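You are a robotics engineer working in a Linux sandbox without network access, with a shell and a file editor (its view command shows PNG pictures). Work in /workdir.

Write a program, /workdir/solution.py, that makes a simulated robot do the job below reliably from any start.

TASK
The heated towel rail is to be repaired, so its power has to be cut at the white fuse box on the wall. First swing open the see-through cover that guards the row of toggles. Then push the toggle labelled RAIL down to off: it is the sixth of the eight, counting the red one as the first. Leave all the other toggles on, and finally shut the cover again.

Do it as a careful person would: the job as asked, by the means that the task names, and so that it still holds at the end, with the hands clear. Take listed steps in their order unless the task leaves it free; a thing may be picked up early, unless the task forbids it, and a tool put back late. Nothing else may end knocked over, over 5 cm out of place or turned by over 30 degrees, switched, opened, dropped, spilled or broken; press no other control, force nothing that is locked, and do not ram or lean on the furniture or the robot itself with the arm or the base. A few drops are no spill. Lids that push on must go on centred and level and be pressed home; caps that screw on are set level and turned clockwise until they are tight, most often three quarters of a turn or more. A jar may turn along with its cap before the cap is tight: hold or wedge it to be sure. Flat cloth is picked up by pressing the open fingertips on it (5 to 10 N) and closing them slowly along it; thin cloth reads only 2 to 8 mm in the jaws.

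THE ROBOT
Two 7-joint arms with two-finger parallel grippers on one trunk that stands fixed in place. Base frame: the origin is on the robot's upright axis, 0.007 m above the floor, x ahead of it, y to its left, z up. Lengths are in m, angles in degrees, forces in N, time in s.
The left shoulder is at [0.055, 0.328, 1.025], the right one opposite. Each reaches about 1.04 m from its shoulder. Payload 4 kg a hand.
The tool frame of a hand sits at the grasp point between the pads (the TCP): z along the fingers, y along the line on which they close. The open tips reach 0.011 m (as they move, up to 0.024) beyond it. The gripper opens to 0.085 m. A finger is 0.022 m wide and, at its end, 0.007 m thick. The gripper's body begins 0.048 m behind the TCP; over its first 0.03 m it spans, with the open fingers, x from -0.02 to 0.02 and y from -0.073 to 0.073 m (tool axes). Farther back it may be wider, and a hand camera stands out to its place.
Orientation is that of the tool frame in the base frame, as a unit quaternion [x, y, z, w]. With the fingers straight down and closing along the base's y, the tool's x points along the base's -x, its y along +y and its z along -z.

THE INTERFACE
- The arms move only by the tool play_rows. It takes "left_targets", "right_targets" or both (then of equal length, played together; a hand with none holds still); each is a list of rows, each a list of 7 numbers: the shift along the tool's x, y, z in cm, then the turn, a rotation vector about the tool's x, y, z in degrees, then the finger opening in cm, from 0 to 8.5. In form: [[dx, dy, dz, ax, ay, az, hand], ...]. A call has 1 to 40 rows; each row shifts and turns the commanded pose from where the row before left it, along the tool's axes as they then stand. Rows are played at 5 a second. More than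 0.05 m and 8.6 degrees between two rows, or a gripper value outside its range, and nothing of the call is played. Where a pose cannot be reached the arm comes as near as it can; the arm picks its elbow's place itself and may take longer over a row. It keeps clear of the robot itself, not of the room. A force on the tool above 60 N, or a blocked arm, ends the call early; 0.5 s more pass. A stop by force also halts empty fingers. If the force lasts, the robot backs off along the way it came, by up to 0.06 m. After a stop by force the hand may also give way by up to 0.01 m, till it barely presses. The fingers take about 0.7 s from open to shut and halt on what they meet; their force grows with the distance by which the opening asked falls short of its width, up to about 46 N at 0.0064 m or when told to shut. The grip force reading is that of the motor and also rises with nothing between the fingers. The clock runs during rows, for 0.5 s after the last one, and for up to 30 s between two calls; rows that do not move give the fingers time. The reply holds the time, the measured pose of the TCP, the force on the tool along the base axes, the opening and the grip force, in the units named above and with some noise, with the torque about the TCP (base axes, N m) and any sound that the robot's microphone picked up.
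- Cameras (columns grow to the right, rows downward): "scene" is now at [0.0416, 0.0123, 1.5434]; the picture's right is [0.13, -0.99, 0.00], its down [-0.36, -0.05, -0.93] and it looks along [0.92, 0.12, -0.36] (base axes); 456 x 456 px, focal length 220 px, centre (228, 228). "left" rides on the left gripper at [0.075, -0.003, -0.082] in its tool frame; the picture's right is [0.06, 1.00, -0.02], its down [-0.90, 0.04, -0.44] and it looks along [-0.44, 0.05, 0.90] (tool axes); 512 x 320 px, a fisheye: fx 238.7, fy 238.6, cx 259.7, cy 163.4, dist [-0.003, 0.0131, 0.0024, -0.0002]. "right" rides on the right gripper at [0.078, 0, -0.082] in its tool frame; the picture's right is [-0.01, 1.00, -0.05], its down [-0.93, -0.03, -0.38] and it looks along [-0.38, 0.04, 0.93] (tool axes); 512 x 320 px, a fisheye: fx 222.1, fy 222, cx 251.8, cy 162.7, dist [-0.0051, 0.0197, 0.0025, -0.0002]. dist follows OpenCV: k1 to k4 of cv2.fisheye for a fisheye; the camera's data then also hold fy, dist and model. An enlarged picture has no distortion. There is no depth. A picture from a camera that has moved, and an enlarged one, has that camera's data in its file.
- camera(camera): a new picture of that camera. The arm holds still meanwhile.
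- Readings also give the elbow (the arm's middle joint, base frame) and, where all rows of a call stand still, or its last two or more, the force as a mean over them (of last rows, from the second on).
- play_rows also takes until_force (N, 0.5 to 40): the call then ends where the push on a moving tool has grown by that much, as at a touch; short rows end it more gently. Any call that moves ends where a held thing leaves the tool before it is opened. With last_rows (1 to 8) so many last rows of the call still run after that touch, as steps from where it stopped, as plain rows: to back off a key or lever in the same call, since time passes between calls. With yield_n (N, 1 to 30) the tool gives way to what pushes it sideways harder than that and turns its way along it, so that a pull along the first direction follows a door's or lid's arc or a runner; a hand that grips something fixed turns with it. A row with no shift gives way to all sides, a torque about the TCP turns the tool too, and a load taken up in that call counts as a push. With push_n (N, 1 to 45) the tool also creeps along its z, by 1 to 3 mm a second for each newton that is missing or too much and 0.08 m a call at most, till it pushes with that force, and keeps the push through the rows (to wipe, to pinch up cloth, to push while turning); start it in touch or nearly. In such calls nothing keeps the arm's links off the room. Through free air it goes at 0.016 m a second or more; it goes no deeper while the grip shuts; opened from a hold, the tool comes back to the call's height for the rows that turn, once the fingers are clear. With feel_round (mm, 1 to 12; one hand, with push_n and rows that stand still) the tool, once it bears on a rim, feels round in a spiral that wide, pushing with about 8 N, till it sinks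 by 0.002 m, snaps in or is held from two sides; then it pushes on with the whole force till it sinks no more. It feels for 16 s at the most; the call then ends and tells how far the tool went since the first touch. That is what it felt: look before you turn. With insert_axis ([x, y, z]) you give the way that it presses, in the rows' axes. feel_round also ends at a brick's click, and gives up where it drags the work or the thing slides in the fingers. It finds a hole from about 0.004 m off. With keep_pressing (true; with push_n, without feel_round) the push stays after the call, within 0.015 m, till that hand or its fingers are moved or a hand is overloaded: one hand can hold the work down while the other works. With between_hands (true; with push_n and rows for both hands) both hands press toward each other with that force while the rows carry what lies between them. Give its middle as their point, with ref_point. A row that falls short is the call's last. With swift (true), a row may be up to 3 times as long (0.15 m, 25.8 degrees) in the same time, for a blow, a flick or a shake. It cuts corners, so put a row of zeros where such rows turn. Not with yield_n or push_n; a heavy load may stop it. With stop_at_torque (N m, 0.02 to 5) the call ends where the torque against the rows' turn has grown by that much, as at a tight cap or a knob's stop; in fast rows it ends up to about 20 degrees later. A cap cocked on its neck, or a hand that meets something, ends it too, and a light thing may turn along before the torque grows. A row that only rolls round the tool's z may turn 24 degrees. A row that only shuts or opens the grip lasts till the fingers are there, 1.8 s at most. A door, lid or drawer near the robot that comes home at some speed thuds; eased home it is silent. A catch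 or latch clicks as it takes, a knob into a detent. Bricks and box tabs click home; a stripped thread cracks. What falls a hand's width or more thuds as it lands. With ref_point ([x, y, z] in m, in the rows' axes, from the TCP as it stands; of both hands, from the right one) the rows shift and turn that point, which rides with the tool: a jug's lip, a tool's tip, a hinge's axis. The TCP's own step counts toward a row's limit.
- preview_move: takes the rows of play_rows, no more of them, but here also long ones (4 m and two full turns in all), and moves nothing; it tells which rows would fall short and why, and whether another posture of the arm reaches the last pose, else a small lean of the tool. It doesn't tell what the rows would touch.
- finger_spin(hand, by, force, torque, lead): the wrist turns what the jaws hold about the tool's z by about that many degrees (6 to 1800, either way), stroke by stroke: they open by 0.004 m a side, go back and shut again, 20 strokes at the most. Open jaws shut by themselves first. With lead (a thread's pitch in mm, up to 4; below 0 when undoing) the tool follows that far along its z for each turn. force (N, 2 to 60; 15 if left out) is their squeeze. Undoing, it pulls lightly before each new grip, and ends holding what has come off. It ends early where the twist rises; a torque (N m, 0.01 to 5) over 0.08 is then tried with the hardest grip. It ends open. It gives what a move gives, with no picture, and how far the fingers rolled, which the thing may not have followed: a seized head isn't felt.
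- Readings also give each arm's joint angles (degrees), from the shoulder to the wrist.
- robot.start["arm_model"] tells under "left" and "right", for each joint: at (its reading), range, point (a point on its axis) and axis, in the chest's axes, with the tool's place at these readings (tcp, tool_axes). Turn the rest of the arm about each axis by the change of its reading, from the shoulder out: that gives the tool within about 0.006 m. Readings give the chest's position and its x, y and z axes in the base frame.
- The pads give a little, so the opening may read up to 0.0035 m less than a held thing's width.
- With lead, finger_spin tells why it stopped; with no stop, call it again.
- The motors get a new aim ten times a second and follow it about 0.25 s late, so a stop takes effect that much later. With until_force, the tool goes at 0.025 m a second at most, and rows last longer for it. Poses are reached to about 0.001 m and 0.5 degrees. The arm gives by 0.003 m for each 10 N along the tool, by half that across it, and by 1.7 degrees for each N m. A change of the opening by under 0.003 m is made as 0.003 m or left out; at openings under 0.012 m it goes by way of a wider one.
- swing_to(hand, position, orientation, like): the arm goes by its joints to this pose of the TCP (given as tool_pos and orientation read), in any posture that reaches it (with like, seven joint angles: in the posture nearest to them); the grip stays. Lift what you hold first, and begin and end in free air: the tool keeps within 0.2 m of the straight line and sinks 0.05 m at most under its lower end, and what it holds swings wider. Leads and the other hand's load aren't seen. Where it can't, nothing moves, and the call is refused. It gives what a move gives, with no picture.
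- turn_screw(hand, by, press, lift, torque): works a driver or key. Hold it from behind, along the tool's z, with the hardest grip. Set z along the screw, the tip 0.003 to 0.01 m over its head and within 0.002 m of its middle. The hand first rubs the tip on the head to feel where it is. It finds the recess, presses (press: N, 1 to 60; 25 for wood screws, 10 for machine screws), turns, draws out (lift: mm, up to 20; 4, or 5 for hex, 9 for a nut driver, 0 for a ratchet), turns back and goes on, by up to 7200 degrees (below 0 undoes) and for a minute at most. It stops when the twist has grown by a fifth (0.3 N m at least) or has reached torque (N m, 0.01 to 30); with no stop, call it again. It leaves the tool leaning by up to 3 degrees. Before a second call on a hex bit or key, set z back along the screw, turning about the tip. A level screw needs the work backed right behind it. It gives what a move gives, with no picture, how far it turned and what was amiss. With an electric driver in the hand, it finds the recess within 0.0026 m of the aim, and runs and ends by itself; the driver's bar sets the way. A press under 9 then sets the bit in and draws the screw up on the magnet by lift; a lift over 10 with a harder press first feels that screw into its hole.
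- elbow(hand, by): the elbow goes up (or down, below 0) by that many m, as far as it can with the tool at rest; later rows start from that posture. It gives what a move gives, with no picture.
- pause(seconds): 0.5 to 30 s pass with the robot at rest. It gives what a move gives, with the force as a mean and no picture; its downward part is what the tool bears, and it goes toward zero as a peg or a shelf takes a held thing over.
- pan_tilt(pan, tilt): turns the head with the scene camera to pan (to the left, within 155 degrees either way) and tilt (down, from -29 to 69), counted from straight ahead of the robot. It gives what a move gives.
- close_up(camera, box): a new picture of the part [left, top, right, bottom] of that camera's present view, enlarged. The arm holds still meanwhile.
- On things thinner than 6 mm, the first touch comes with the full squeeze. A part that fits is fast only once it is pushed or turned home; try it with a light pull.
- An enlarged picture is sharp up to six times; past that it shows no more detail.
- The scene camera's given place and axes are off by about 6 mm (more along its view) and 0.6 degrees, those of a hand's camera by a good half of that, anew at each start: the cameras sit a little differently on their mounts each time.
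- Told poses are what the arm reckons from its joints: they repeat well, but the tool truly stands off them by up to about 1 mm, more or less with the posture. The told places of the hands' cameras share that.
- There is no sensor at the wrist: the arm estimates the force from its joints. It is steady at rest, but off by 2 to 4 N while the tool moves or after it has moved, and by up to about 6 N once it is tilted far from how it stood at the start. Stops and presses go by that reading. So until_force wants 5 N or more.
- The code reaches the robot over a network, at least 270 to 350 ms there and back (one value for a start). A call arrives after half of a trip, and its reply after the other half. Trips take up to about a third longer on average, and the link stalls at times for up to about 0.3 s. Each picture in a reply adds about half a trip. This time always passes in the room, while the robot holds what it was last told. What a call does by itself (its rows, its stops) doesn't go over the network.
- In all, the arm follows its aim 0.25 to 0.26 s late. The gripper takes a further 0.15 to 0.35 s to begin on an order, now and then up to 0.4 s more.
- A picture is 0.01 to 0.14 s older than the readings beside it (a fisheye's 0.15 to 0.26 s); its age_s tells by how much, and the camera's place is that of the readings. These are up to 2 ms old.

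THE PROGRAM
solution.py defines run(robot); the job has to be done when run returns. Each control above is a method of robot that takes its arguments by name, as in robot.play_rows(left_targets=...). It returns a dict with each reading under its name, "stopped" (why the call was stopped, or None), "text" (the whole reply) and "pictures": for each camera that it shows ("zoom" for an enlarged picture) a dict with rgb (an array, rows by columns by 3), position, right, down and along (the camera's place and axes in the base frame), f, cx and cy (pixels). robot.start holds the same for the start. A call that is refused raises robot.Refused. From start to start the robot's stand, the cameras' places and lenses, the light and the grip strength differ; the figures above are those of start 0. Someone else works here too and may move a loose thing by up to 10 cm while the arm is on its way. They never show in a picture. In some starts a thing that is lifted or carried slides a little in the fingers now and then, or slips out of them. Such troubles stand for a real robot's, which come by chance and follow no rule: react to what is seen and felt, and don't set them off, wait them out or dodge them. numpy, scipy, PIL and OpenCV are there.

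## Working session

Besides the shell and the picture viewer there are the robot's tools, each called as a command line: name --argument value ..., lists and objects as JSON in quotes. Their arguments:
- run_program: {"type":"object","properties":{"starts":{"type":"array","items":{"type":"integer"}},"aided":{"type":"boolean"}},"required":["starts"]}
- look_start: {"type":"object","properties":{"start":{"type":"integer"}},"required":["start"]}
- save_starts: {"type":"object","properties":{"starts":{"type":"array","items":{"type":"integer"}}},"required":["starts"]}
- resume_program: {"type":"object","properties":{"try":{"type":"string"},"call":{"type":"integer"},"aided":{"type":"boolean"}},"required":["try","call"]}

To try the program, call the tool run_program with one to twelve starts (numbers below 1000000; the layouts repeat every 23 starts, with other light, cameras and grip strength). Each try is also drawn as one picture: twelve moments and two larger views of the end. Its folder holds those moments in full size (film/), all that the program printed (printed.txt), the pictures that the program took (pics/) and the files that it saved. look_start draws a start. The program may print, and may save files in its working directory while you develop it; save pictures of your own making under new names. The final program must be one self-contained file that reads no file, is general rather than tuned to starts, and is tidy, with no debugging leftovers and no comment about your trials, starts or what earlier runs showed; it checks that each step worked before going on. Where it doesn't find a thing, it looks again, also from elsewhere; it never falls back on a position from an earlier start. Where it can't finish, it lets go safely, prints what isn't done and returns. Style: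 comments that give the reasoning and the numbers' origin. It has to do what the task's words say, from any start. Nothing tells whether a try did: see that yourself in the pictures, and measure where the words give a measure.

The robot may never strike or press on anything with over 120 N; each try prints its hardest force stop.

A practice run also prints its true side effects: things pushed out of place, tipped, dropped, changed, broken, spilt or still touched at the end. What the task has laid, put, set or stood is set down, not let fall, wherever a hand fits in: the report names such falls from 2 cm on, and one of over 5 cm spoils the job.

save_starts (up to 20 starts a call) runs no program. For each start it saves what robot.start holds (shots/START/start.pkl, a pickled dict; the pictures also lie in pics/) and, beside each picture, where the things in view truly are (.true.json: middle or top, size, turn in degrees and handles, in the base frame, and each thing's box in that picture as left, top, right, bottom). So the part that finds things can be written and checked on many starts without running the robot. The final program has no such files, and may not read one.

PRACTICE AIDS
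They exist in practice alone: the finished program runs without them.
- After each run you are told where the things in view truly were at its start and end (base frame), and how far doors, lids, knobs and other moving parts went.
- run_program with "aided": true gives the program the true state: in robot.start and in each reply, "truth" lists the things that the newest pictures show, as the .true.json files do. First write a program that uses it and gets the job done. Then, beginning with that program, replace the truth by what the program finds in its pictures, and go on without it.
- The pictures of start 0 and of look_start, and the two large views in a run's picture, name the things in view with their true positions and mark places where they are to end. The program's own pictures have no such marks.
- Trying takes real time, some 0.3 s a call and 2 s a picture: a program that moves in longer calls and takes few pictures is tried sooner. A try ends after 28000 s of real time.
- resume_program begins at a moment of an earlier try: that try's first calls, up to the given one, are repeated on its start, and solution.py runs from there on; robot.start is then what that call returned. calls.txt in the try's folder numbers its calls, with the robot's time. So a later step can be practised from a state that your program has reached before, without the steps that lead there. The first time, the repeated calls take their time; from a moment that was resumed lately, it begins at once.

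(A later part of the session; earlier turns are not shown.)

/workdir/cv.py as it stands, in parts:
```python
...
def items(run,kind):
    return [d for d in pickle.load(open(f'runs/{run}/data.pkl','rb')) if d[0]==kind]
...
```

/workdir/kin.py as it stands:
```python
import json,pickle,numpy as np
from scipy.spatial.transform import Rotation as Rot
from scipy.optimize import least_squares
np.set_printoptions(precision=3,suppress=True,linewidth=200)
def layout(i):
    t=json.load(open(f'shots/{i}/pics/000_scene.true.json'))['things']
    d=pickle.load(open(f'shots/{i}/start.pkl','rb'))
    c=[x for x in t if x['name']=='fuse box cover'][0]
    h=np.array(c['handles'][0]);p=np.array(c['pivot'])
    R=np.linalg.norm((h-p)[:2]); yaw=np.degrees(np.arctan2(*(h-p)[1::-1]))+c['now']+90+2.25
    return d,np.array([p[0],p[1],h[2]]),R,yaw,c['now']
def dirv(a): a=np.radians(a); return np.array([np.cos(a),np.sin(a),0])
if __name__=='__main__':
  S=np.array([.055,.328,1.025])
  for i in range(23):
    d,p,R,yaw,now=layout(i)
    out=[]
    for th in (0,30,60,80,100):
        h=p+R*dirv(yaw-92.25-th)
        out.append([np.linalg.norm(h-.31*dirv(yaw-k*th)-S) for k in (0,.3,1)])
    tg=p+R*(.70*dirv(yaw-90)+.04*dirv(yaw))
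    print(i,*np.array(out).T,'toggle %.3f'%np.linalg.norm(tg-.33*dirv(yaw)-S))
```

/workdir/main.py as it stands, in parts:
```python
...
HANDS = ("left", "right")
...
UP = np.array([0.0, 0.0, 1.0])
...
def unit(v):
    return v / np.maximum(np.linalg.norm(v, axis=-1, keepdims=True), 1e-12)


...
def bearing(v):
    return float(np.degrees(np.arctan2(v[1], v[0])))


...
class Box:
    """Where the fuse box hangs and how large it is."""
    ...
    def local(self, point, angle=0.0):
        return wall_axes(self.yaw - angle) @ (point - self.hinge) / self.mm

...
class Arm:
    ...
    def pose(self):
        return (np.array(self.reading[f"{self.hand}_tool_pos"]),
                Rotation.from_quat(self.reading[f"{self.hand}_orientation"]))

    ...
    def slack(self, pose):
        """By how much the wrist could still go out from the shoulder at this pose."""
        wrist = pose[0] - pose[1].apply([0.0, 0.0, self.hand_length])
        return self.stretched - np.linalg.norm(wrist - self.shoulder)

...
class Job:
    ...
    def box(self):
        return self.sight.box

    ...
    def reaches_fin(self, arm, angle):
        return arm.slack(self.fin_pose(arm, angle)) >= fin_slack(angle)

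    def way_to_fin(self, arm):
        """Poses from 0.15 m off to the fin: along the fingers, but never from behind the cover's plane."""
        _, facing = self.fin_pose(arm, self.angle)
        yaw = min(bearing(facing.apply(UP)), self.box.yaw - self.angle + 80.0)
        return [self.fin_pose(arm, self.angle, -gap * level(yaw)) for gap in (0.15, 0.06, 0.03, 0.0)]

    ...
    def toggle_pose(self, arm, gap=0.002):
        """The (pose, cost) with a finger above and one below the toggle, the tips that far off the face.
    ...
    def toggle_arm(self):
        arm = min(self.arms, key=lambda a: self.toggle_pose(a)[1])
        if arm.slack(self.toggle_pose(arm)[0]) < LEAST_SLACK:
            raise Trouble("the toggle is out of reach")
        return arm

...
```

View /workdir/runs/010_start3/film.png

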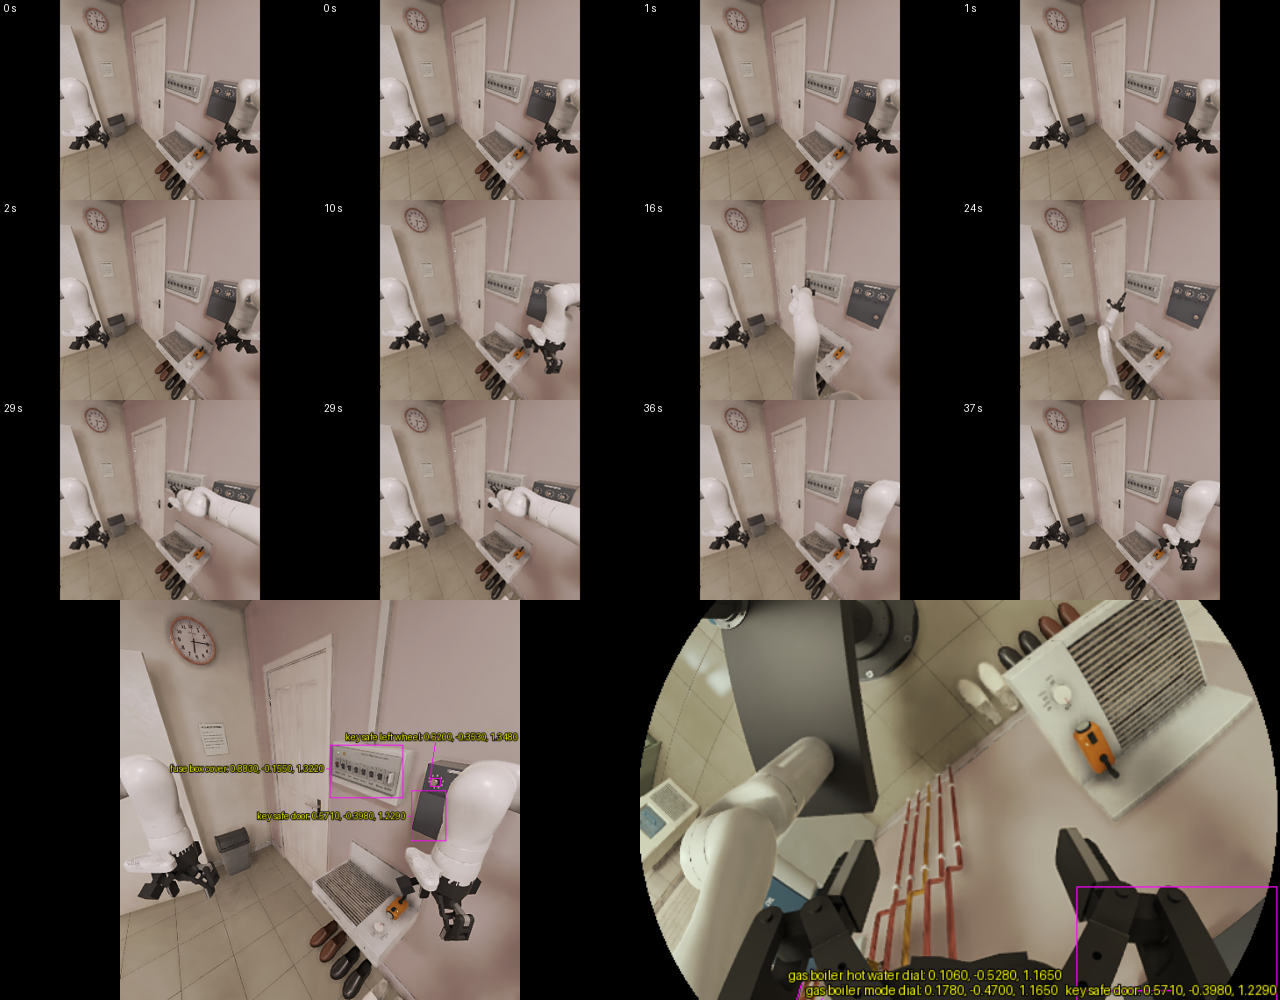

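```bash
cd /workdir && grep -m2 -B2 'TAKE left False' runs/010_start21/log.txt | cut -c1-260; cat > ik.py <<'E'
from kin import *
from main import *
def fk(m,q):
    R=Rotation.identity(); t=np.zeros(3); P=[];A=[]
    for p,a,at,v in zip(np.array(m['point']),np.array(m['axis']),m['at'],q):
        p2=R.apply(p)+t; a2=R.apply(unit(a)); P.append(p2);A.append(a2)
        r=Rotation.from_rotvec(a2*(v-at),degrees=True); R=r*R; t=r.apply(t-p2)+p2
    return np.array(P),np.array(A),R.apply(m['tcp'])+t,R.apply(np.array(m['tool_axes']))
if __name__=='__main__':
    d=layout(0)[0]
    for h in HANDS:
        P,A,t,T=fk(d['arm_model'][h],np.zeros(7)); print(h);print(np.hstack([P,A]));print(t,T)
    for i in range(23):
        d=layout(i)[0]; print(i,*[np.array(d[h+'_joint angles']).astype(int) for h in HANDS])
E
python3 ik.py
```

```text
   l 13 10 t 86.9 [405.3, 118.1, -1.3] F [3.0, 3.0, 1.0] w 0.0685 q [-140, -31, -174, 37, -176, -21, 83] el [557, 679, -111] 10.0 0.0145 left hand out of reach, approached as far as the arm can: row 9 (row 9: joint 3, 5 at its end (1 is at the sho hardest pres
   l 12 10 t 89.2 [402.7, 108.0, -1.0] F [3.0, 2.0, 1.0] w 0.0685 q [-140, -34, -174, 32, -176, -23, 83] el [552, 664, -120] 10.0 0.0145 left hand out of reach, approached as far as the arm can: row 7 (row 7: joint 3, 5 at its end (1 is at the sho hardest pres
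TAKE left False
--
   l 13 10 t 110.9 [405.6, 120.7, -1.4] F [2.0, 3.0, 0.0] w 0.0685 q [-141, -31, -175, 38, -175, -20, 83] el [556, 683, -109] 10.0 0.0145 left hand out of reach, approached as far as the arm can: row 8 (row 8: joint 3, 5 at its end (1 is at the sho hardest pre
   l 13 10 t 113.6 [402.9, 106.8, -0.8] F [2.0, 2.0, 0.0] w 0.0685 q [-140, -34, -175, 32, -175, -23, 82] el [552, 663, -121] 10.0 0.0145 left hand out of reach, approached as far as the arm can: row 9 (row 9: joint 3, 5 at its end (1 is at the sho hardest pre
TAKE left False
left
[[ 0.06   0.33  -0.128  0.     0.    -1.   ]
 [ 0.06   0.335  0.     0.     1.     0.   ]
 [ 0.06   0.342  0.21  -0.    -0.     1.   ]
 [ 0.06   0.335  0.421  0.     1.     0.   ]
 [ 0.06   0.329  0.629 -0.    -0.     1.   ]
 [ 0.06   0.329  0.735 -0.     1.     0.   ]
 [ 0.06   0.329  0.903 -0.    -0.     1.   ]]
[0.06  0.329 1.045] [[-1.  0. -0.]
 [-0. -1. -0.]
 [-0. -0.  1.]]
right
[[ 0.06  -0.33  -0.128  0.     0.     1.   ]
 [ 0.06  -0.335 -0.    -0.     1.     0.   ]
 [ 0.06  -0.342  0.21   0.    -0.    -1.   ]
 [ 0.06  -0.335  0.421 -0.     1.    -0.   ]
 [ 0.06  -0.329  0.629  0.     0.    -1.   ]
 [ 0.06  -0.329  0.735  0.     1.     0.   ]
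 [ 0.06  -0.329  0.903  0.     0.    -1.   ]]
[ 0.06  -0.329  1.045] [[-1.  0. -0.]
 [-0. -1. -0.]
 [-0. -0.  1.]]
0 [-109  -21  -76   89  -21   95 -147] [  87   13  108   93  -13   91 -158]
1 [-109  -21  -76   89  -21   95 -147] [  87   13  108   93  -12   91 -158]
2 [109 -33  66  92  30 100 139] [  87   13  108   92  -13   91 -158]
3 [109 -33  66  92  30 100 139] [  87   13  108   93  -13   91 -158]
4 [-109  -21  -76   89  -21   94 -148] [  86   13  108   93  -13   91 -158]
5 [-107  -16  -81   89  -16   92 -154] [  87   13  108   92  -13   91 -158]
6 [108 -32  67  92  29  99 141] [  86   13  108   92  -13   91 -158]
7 [109 -33  66  92  30 100 139] [  87   13  108   93  -13   91 -158]
8 [ -65   33 -108   89   31  100  139] [  87   13  108   92  -13   91 -158]
9 [109 -33  66  92  30 100 139] [  87   13  108   92  -13   91 -158]
10 [-108  -19  -78   89  -19   93 -150] [  87   14  108   92  -13   91 -158]
11 [109 -33  66  92  30 100 139] [116 -41  60  92  37 107 128]
12 [-109  -21  -76   89  -21   95 -147] [  87   13  108   92  -13   91 -158]
13 [-109  -21  -76   89  -21   95 -147] [  86   13  108   92  -13   91 -158]
14 [109 -33  66  92  30 100 139] [  87   13  108   92  -13   91 -157]
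15 [-109  -21  -76   89  -20   94 -148] [  87   13  108   92  -13   91 -158]
16 [109 -33  66  92  30 100 139] [116 -41  60  92  37 107 128]
17 [109 -33  66  92  30 100 139] [117 -41  60  92  37 107 128]
18 [109 -33  66  92  30 100 139] [  87   13  108   93  -13   91 -158]
19 [109 -33  66  92  30 100 139] [  87   13  108   93  -13   91 -158]
20 [ -64   33 -108   89   32  100  139] [  86   13  108   92  -13   91 -158]
21 [109 -33  66  92  30 100 139] [  87   13  108   92  -13   91 -158]
22 [-108  -19  -78   89  -19   93 -150] [  86   13  108   93  -13   91 -158]
```

```bash
cd /workdir && cat > sw.py <<'E'
from ik import *
import warnings; warnings.simplefilter('ignore')
class FR:
    def __init__(s,d): s.start=d
def job_for(i):
    d,p,R,yaw,now=layout(i); j=Job(FR(d)); j.sight.box=Box(p,yaw,R/.4055); j.angle=now; return j,d
def ik(arm,pose,sw):
    wrist=pose[0]-pose[1].apply([0,0,arm.hand_length]); r=wrist-arm.shoulder; d=min(np.linalg.norm(r),.734); r=unit(r)
    al=(.421**2-.314**2+d*d)/(2*d); rad=np.sqrt(.421**2-al**2)
    left=unit(np.cross(UP,r)); top=np.cross(r,left); s=np.radians(sw)
    e=arm.shoulder+al*r+rad*(np.cos(s)*top+np.sin(s)*left)
    up,fo=unit(e-arm.shoulder),unit(wrist-e); h=unit(np.cross(up,fo))
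    A,B=(Rotation.from_matrix(np.column_stack([np.cross(h,z),h,z])) for z in (up,fo))
    q=np.array([*A.as_euler('ZYZ',degrees=True),np.degrees(np.arccos(up@fo)),*(B.inv()*pose[1]*Rotation.from_euler('z',180,degrees=True)).as_euler('ZYZ',degrees=True)])
    return q*([-1,1,1,1,1,1,1] if arm.hand=='left' else [1,1,-1,1,-1,1,-1]),e
if __name__=='__main__':
    import os
    if not os.path.exists('work.pkl'):
        W={'left':[],'right':[]}
        for i in range(23):
            j,d=job_for(i)
            for arm in j.arms:
                re=[a for a in np.arange(0,96.) if j.reaches_fin(arm,a)]
                if re: j.spans[arm]=min(re),max(re)
            L,Rr=j.arms; ta=j.toggle_arm()
            print(i,{a.hand:v for a,v in j.spans.items()}.values(),ta.hand,[(int(bearing(j.toggle_pose(a)[0][1].apply(UP))-j.box.yaw),round(j.toggle_pose(a)[1],1),int(1000*a.slack(j.toggle_pose(a)[0]))) for a in j.arms])
            rng={L:(0,j.spans[L][1])} if j.spans[L][0]==0 else {L:(28,j.spans[L][1]),Rr:(0,min(48,j.spans[Rr][1]))}
            for arm,(lo,hi) in rng.items():
                for a in np.linspace(lo,hi,8):
                    j.angle=a
                    for p in j.way_to_fin(arm)[::3]: W[arm.hand].append((i,p))
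            W[ta.hand].append((i,j.toggle_pose(ta)[0]))
        pickle.dump(W,open('work.pkl','wb'))
    W=pickle.load(open('work.pkl','rb')); j,d=job_for(0)
    for arm in j.arms:
        print(arm.hand,ik(arm,arm.pose,30)[0])
        for sw in (-150,-120,-90,-60,-30,0,30,60,90,120,150):
            Q=np.array([ik(arm,p,sw)[0] for i,p in W[arm.hand]]);E=np.array([ik(arm,p,sw)[1] for i,p in W[arm.hand]])
            print(sw,*['%d..%d'%(a,b) for a,b in zip(Q.min(0),Q.max(0))],'ey %.2f..%.2f'%(E[:,1].min(),E[:,1].max()),sep='\t')
E
python3 sw.py | sed 's/np.float64//g; s/dict_values//'
```

```text
0 ([((0.0), (95.0)), ((0.0), (60.0))]) left [(12, (0.0), 83), (33, (1.0), 51)]
1 ([((0.0), (95.0)), ((0.0), (61.0))]) left [(15, (0.2), 53), (30, (0.7), 54)]
2 ([((15.0), (94.0)), ((0.0), (58.0))]) right [(12, (1000.1), -60), (38, (2.1), 33)]
3 ([((0.0), (95.0)), ((0.0), (68.0))]) right [(13, (0.1), 59), (15, (0.0), 68)]
4 ([((0.0), (92.0)), ((0.0), (49.0))]) right [(18, (2.4), 10), (38, (1.4), 47)]
5 ([((0.0), (95.0)), ((0.0), (65.0))]) left [(12, (0.0), 116), (19, (0.1), 67)]
6 ([((0.0), (95.0)), ((0.0), (60.0))]) left [(12, (0.0), 134), (31, (0.7), 56)]
7 ([((5.0), (95.0)), ((0.0), (61.0))]) right [(15, (1000.0), -19), (34, (1.2), 45)]
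8 ([((1.0), (92.0)), ((0.0), (53.0))]) right [(19, (1000.0), 0), (39, (1.6), 44)]
9 ([((15.0), (95.0)), ((0.0), (66.0))]) right [(8, (1000.1), -62), (31, (0.9), 47)]
10 ([((0.0), (95.0)), ((0.0), (58.0))]) left [(17, (0.7), 36), (35, (1.0), 52)]
11 ([((23.0), (95.0)), ((0.0), (69.0))]) right [(5, (1000.1), -98), (31, (1.9), 28)]
12 ([((0.0), (93.0)), ((0.0), (44.0))]) left [(17, (1.8), 19), (45, (2.7), 33)]
13 ([((0.0), (95.0)), ((0.0), (65.0))]) right [(15, (0.5), 43), (20, (0.1), 64)]
14 ([((12.0), (95.0)), ((0.0), (60.0))]) right [(13, (1000.1), -55), (39, (2.1), 34)]
15 ([((0.0), (95.0)), ((0.0), (62.0))]) left [(11, (0.0), 134), (27, (0.4), 62)]
16 ([((0.0), (89.0))]) left [(12, (0.0), 135), (50, (1000.2), -185)]
17 ([((0.0), (92.0))]) left [(12, (0.0), 137), (50, (1000.2), -169)]
18 ([((0.0), (95.0)), ((0.0), (80.0))]) right [(10, (0.0), 68), (12, (0.0), 154)]
19 ([((8.0), (91.0)), ((0.0), (54.0))]) right [(18, (1000.0), -36), (42, (2.3), 36)]
20 ([((0.0), (95.0)), ((0.0), (49.0))]) left [(15, (0.3), 48), (43, (2.1), 39)]
21 ([((10.0), (90.0)), ((0.0), (52.0))]) right [(18, (1000.0), -46), (42, (2.6), 31)]
22 ([((0.0), (95.0)), ((0.0), (46.0))]) left [(16, (0.6), 39), (44, (2.7), 32)]
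left [ -77.495   18.03  -100.229   90.631   17.839   92.338  157.684]
-150	-144..93	39..88	151..177	6..127	-179..179	50..150	-142..-34	ey -0.09..0.70
-120	-118..113	38..78	121..175	6..127	-179..179	39..157	-143..-23	ey -0.08..0.67
-90	-105..132	37..65	92..175	6..127	-178..179	24..151	-136..-9	ey -0.05..0.64
-60	-102..154	28..53	61..175	6..127	-176..173	0..153	-144..5	ey 0.00..0.61
-30	-178..178	14..47	31..177	6..127	-177..177	0..149	-158..170	ey 0.05..0.59
0	-178..178	0..47	-180..180	6..127	-177..174	5..136	-175..178	ey 0.10..0.57
30	-178..179	14..47	-177..-31	6..127	-176..178	4..113	-179..179	ey 0.12..0.57
60	-173..177	28..53	-175..-61	6..127	-163..138	1..111	-179..179	ey 0.08..0.64
90	-178..174	37..65	-175..-92	6..127	-62..156	17..132	-170..-39	ey 0.09..0.70
120	-173..179	38..78	-175..-121	6..127	-178..179	37..142	-159..-50	ey 0.07..0.73
150	-171..179	39..88	-177..-151	6..127	-179..179	39..146	-150..-50	ey -0.01..0.74
right [  79.231   17.975  104.405   92.119  -17.511   92.43  -154.756]
-150	-1..65	57..85	-162..-152	31..78	-175..176	63..112	49..90	ey -0.34..0.02
-120	-12..56	51..76	-146..-126	31..78	-179..178	60..124	36..73	ey -0.40..-0.03
-90	-23..51	42..66	-131..-99	31..78	-179..179	54..128	22..52	ey -0.45..-0.07
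-60	-37..51	30..55	-117..-71	31..78	104..149	46..122	5..45	ey -0.46..-0.11
-30	-48..58	15..46	-106..-38	31..78	75..118	37..109	-7..45	ey -0.42..-0.13
0	-146..76	0..43	0..179	31..78	39..96	29..95	-13..54	ey -0.33..-0.12
30	23..126	15..46	38..106	31..78	-6..72	23..80	-10..74	ey -0.24..-0.09
60	29..116	30..55	71..117	31..78	-50..36	24..69	12..91	ey -0.19..-0.04
90	29..106	42..66	99..131	31..78	-83..4	25..65	34..111	ey -0.17..0.01
120	25..97	51..76	126..146	31..78	-111..-28	43..68	51..115	ey -0.18..0.04
150	19..87	57..85	152..162	31..78	-135..-58	54..81	58..110	ey -0.21..0.06
```

```bash
cd /workdir && cat > sw2.py <<'E'
from sw import *
W=pickle.load(open('work.pkl','rb')); j,d=job_for(0); arm=j.arms[0]
for sel in (lambda i:i not in (16,17),lambda i:i in (16,17)):
    for sw in (-90,-60,-30,0,30,45,60,75,90,105,120):
        r=[ik(arm,p,sw) for i,p in W['left'] if sel(i)]; Q=np.array([x[0] for x in r]);E=np.array([x[1] for x in r])
        print(sw,*['%d..%d'%(a,b) for a,b in zip(Q.min(0),Q.max(0))],'ey %.2f..%.2f'%(E[:,1].min(),E[:,1].max()),sep='\t')
    print()
for k in (16,15):
  for i,p in W['left']:
    if i==k: print(i,p[0],int(bearing(p[1].apply(UP))),*[ik(arm,p,s)[0].astype(int) for s in ((-45,30) if k==16 else (30,90))])
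E
python3 sw2.py
cat > solution.py <<'E'
import numpy as np, cv2
def run(robot):
    ims=[]
    for pan,tilt in ((100,20),(45,20),(-20,20),(-85,20)):
        robot.pan_tilt(pan=pan,tilt=tilt); ims.append(robot.camera(camera='scene')['pictures']['scene']['rgb'])
    cv2.imwrite('pano.png',np.hstack(ims)[...,::-1])
E
```

```text
-90	-29..132	39..65	92..162	6..127	-172..-65	24..151	-82..-9	ey -0.05..0.48
-60	-29..154	28..53	61..162	6..127	-140..11	0..133	-144..5	ey 0.00..0.48
-30	-171..178	14..47	31..168	6..127	-177..177	0..107	-158..170	ey 0.05..0.48
0	-178..178	0..47	-180..180	6..127	-177..174	5..81	-175..178	ey 0.10..0.51
30	-178..179	14..47	-168..-31	6..127	-176..178	4..78	-179..179	ey 0.13..0.56
45	-166..37	21..49	-164..-46	6..127	-174..164	3..91	-179..179	ey 0.14..0.59
60	-149..34	28..53	-162..-61	6..127	-163..138	1..103	-179..179	ey 0.14..0.64
75	-135..33	34..59	-161..-77	6..127	-21..145	5..115	-176..-27	ey 0.13..0.67
90	-122..33	39..65	-162..-92	6..127	8..156	17..126	-170..-42	ey 0.12..0.70
105	-112..35	43..71	-163..-107	6..127	27..167	28..134	-164..-48	ey 0.10..0.72
120	-103..39	46..78	-166..-121	6..127	-178..179	41..141	-159..-50	ey 0.07..0.73

-90	-105..119	37..47	99..175	23..96	-178..179	44..142	-136..-33	ey 0.06..0.64
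-60	-102..149	28..42	69..175	23..96	-176..173	32..153	-119..-27	ey 0.12..0.61
-30	-178..161	14..38	35..177	23..96	-169..44	17..149	-127..-17	ey 0.13..0.59
0	-170..174	0..36	-180..180	23..96	-124..71	18..136	-147..-13	ey 0.17..0.57
30	-173..173	14..38	-177..-35	23..96	-99..90	15..113	-156..-17	ey 0.12..0.57
45	-171..179	22..40	-176..-52	23..96	-90..99	20..101	-155..-20	ey 0.09..0.57
60	-173..177	28..42	-175..-69	23..96	-81..108	27..111	-153..-25	ey 0.08..0.58
75	-176..175	34..44	-175..-84	23..96	-72..120	30..123	-150..-32	ey 0.08..0.59
90	-178..174	37..47	-175..-99	23..96	-62..134	36..132	-145..-39	ey 0.09..0.62
105	-179..169	38..51	-175..-113	23..96	-49..154	40..139	-142..-47	ey 0.11..0.64
120	-173..179	38..56	-175..-127	23..96	-33..177	37..142	-139..-50	ey 0.14..0.65

16 [0.453 0.44  1.542] 25 [127  28 160  88 -19  28 -81] [-127   25 -164   88   83   64 -150]
16 [0.589 0.504 1.542] 25 [ 73  22 123  77 -58  29 -55] [-106   15 -123   77   79   42 -148]
16 [0.357 0.446 1.542] 25 [ 165   35  176   91   23   36 -111] [-114   34 -177   91   90   88 -146]
16 [0.492 0.51  1.542] 25 [ 91  25 150  85 -66  38 -44] [-145   21 -155   85   67   39 -141]
16 [0.264 0.472 1.542] 25 [ -44   31  169   90  160  148 -100] [  46   30 -172   90  -99  113  -32]
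16 [0.4   0.536 1.542] 25 [ 72  29 164  89 -85  67 -31] [ 170   27 -168   89   11   27  -94]
16 [0.179 0.519 1.542] 25 [ -50   25  149   85 -175  152  -73] [  72   21 -155   85  -88  107  -24]
16 [0.315 0.583 1.542] 25 [  18   28  159   88 -111  110  -29] [ 124   25 -164   88  -61   52  -33]
16 [0.107 0.582 1.542] 25 [ -68   22  123   77 -158  149  -52] [ 111   15 -123   77  -81  103  -21]
16 [0.243 0.647 1.542] 25 [ -17   23  138   82 -124  122  -29] [ 127   18 -143   82  -69   68  -23]
16 [0.047 0.669 1.542] 25 [ -91   23   91   63 -148  139  -39] [165  16 -76  63 -75  99 -21]
16 [0.186 0.725 1.542] 25 [ -49   22  109   71 -128  121  -28] [ 164   14 -102   71  -68   73  -21]
16 [0.001 0.788 1.542] 34 [-104   27   73   50 -138  121  -32] [-164   22  -53   50  -68   87  -24]
16 [0.148 0.813 1.542] 24 [ -78   26   78   54 -131  114  -29] [-151   20  -59   54  -65   77  -23]
16 [-0.017  0.913  1.542] 50 [ -99   29   68   45 -125   97  -28] [-150   25  -49   45  -56   66  -28]
16 [0.131 0.908 1.542] 24 [-101   36   54   25 -134  100  -35] [-123   34  -37   25  -60   82  -33]
16 [0.6   0.637 1.53 ] 17 [ 20  23 100  70 -99  56 -26] [-104   15  -89   70    6   18  -79]
15 [ 0.565 -0.023  1.371] -18 [-19  20 -91 100 116  56 169] [  -1   56 -123  100  140   97 -158]
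15 [ 0.707 -0.071  1.371] -18 [  7  29 -55  76 118  41 174] [   2   59 -111   76  144   73 -153]
15 [0.503 0.045 1.371] -18 [ -53   20 -126  111  111   59  169] [  -9   53 -134  111  132  106 -161]
15 [ 0.645 -0.003  1.371] -18 [-16  22 -76  93 120  44 168] [  -8   57 -119   93  139   82 -157]
15 [0.459 0.126 1.371] -18 [ -86   27 -154  120  105   52  173] [ -26   50 -148  120  118  106 -165]
15 [0.601 0.077 1.371] -18 [ -51   19 -105  105  120   39  165] [ -23   55 -128  105  131   84 -159]
15 [0.436 0.214 1.371] -18 [-131   34 -167  124   96   19 -179] [ -67   48 -160  124  101   77 -167]
15 [0.578 0.166 1.371] -18 [ -88   20 -127  112  125   25  159] [ -44   53 -135  112  121   74 -161]
15 [0.433 0.306 1.371] -18 [-178   31 -162  122  -84   32    4] [-115   49 -155  122   82   27 -150]
15 [0.575 0.257 1.371] -18 [-114   21 -130  113 -176    8  103] [ -67   53 -136  113  112   53 -158]
15 [0.461 0.414 1.371] -18 [-169   21 -134  114  -81   49   10] [-120   52 -138  114   38   17  -94]
15 [0.595 0.347 1.371] -18 [-116   19 -113  107  -99   19   29] [ -81   54 -130  107  101   34 -145]
15 [0.52  0.526 1.371] -18 [-124   20  -86   98  -75   53   10] [-109   56 -122   98   19   24  -62]
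15 [0.634 0.429 1.371] -19 [-96  21 -84  96 -83  30  17] [ -84   57 -121   96   78   24 -115]
15 [0.604 0.621 1.371] -18 [-88  29 -54  75 -68  55   4] [ -94   59 -111   75   14   34  -47]
15 [0.693 0.501 1.371] -25 [-71  29 -53  74 -69  46   4] [ -77   59 -110   74   28   29  -58]
15 [0.796 0.008 1.361] -26 [ -5  32 -49  71 127  14 166] [ -13   60 -108   71  130   46 -145]
```

run_program --starts '[4,16]' --aided true

```text
start 4: the program ran to its end; ended at 11 s after 8 calls; force stops 0; side effects: none; picture: runs/011_start4/film.png
truly, at the start (base frame, m): fuse box cover middle [0.832, -0.032, 1.499], turned to 15.0 degrees (shut 0.0, open 110.0); key safe door middle [0.514, -0.36, 1.394], turned to 0.0 degrees (shut 0.0, open 110.0); wind-up torch switch middle [0.561, -0.266, 0.853], slid to 0.0 (shut 0.0, open 0.015); torch crank middle [0.621, -0.34, 0.864], turned to 0.0 degrees (shut 0.0, open 360.0); shoe dryer timer middle [0.491, -0.182, 0.813], turned to 0.0 degrees (shut 0.0, open 180.0); wind-up torch middle [0.591, -0.303, 0.825], turned -140.0 degrees; key safe middle wheel middle [0.513, -0.356, 1.529], turned to 0.0 degrees (shut 0.0, open 324.0); key safe left wheel middle [0.569, -0.309, 1.529], turned to 0.0 degrees (shut 0.0, open 324.0)
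truly, at the end (base frame, m): wind-up torch switch middle [0.561, -0.266, 0.853], slid to 0.0 (shut 0.0, open 0.015); torch crank middle [0.621, -0.34, 0.864], turned to 0.0 degrees (shut 0.0, open 360.0); shoe dryer timer middle [0.491, -0.182, 0.813], turned to 0.0 degrees (shut 0.0, open 180.0); gas boiler mode dial middle [0.073, -0.448, 1.321], turned to 60.0 degrees (shut 0.0, open 120.0); wind-up torch middle [0.591, -0.303, 0.825], turned -140.0 degrees
truly, parts that move: fuse box cover turns from 0 (shut) to 110 (open) degrees: 15 at the start, 15 to 15 on the way, 15 at the end; key safe door turns from 0 (shut) to 110 (open) degrees: 0 at the start, 0 to 0 on the way, 0 at the end; wind-up torch switch slides from 0 (shut) to 15 (open) mm: 0 at the start, 0 to 0 on the way, 0 at the end; torch crank turns from 0 (shut) to 360 (open) degrees: 0 at the start, 0 to 0 on the way, 0 at the end; shoe dryer timer turns from 0 (shut) to 180 (open) degrees: 0 at the start, 0 to 0 on the way, 0 at the end; key safe middle wheel turns from 0 (shut) to 324 (open) degrees: 0 at the start, 0 to 0 on the way, 0 at the end; key safe left wheel turns from 0 (shut) to 324 (open) degrees: 0 at the start, 0 to 0 on the way, 0 at the end; key safe right wheel turns from 0 (shut) to 324 (open) degrees: 0 at the start, 0 to 0 on the way, 0 at the end

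start 16: the program ran to its end; ended at 10 s after 8 calls; force stops 0; side effects: none; picture: runs/011_start16/film.png
truly, at the start (base frame, m): fuse box cover middle [0.601, 0.711, 1.542], turned to 0.0 degrees (shut 0.0, open 110.0); shoe dryer timer middle [0.472, 0.339, 0.841], turned to 0.0 degrees (shut 0.0, open 180.0); wind-up torch switch middle [0.583, 0.35, 0.883], slid to 0.0 (shut 0.0, open 0.015); wind-up torch middle [0.632, 0.354, 0.854], turned -85.0 degrees; torch crank middle [0.68, 0.359, 0.894], turned to -0.0 degrees (shut 0.0, open 360.0); key safe door middle [0.636, 0.256, 1.434], turned to 0.0 degrees (shut 0.0, open 110.0)
truly, at the end (base frame, m): shoe dryer timer middle [0.472, 0.339, 0.841], turned to 0.0 degrees (shut 0.0, open 180.0); wind-up torch switch middle [0.583, 0.35, 0.883], slid to 0.0 (shut 0.0, open 0.015); wind-up torch middle [0.632, 0.354, 0.854], turned -85.0 degrees; torch crank middle [0.68, 0.359, 0.894], turned to -0.0 degrees (shut 0.0, open 360.0)
truly, parts that move: fuse box cover turns from 0 (shut) to 110 (open) degrees: 0 at the start, 0 to 0 on the way, 0 at the end; shoe dryer timer turns from 0 (shut) to 180 (open) degrees: 0 at the start, 0 to 0 on the way, 0 at the end; wind-up torch switch slides from 0 (shut) to 15 (open) mm: 0 at the start, 0 to 0 on the way, 0 at the end; torch crank turns from 0 (shut) to 360 (open) degrees: -0 at the start, -0 to -0 on the way, -0 at the end; key safe door turns from 0 (shut) to 110 (open) degrees: 0 at the start, 0 to 0 on the way, 0 at the end; gas boiler reset button slides from 0 (shut) to 3 (open) mm: -0 at the start, -0 to -0 on the way, -0 at the end; gas boiler hot water dial turns from 0 (shut) to 120 (open) degrees: 60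 at the start, 60 to 60 on the way, 60 at the end; gas boiler mode dial turns from 0 (shut) to 120 (open) degrees: 60 at the start, 60 to 60 on the way, 60 at the end
```

```bash
cd /workdir && python3 -c "
import cv2,numpy as np
cv2.imwrite('m0.png',np.vstack([cv2.imread(f'runs/011_start{i}/pano.png') for i in (4,16)]))
from sw import *
for i in (4,3):
    j,d=job_for(i); print(j.box.local(np.array([[.073,-.448,1.321],[.178,-.47,1.165]][i==3])), j.box.local(j.arms[1].shoulder))
for i in range(23):
    j,d=job_for(i); print(i,j.box.local(j.arms[1].shoulder).astype(int),end=' ')
"
```

```text
[1017.003  206.022 -169.215] [ 951.244  296.933 -450.797]
[1017.207  207.502 -168.33 ] [1017.536  400.113 -318.754]
0 [1063  420 -361] 1 [1065  395 -358] 2 [ 881  424 -479] 3 [1017  400 -318] 4 [ 951  296 -450] 5 [1029  364 -330] 6 [1042  370 -379] 7 [ 952  435 -425] 8 [ 986  349 -433] 9 [ 848  500 -454] 10 [1060  377 -377] 11 [ 815  568 -467] 12 [ 977  322 -455] 13 [1018  387 -351] 14 [ 948  473 -441] 15 [1039  380 -362] 16 [1134  585 -482] 17 [1138  575 -463] 18 [ 846  468 -347] 19 [ 988  402 -443] 20 [1001  343 -434] 21 [ 978  397 -453] 22 [ 990  333 -451] 
```

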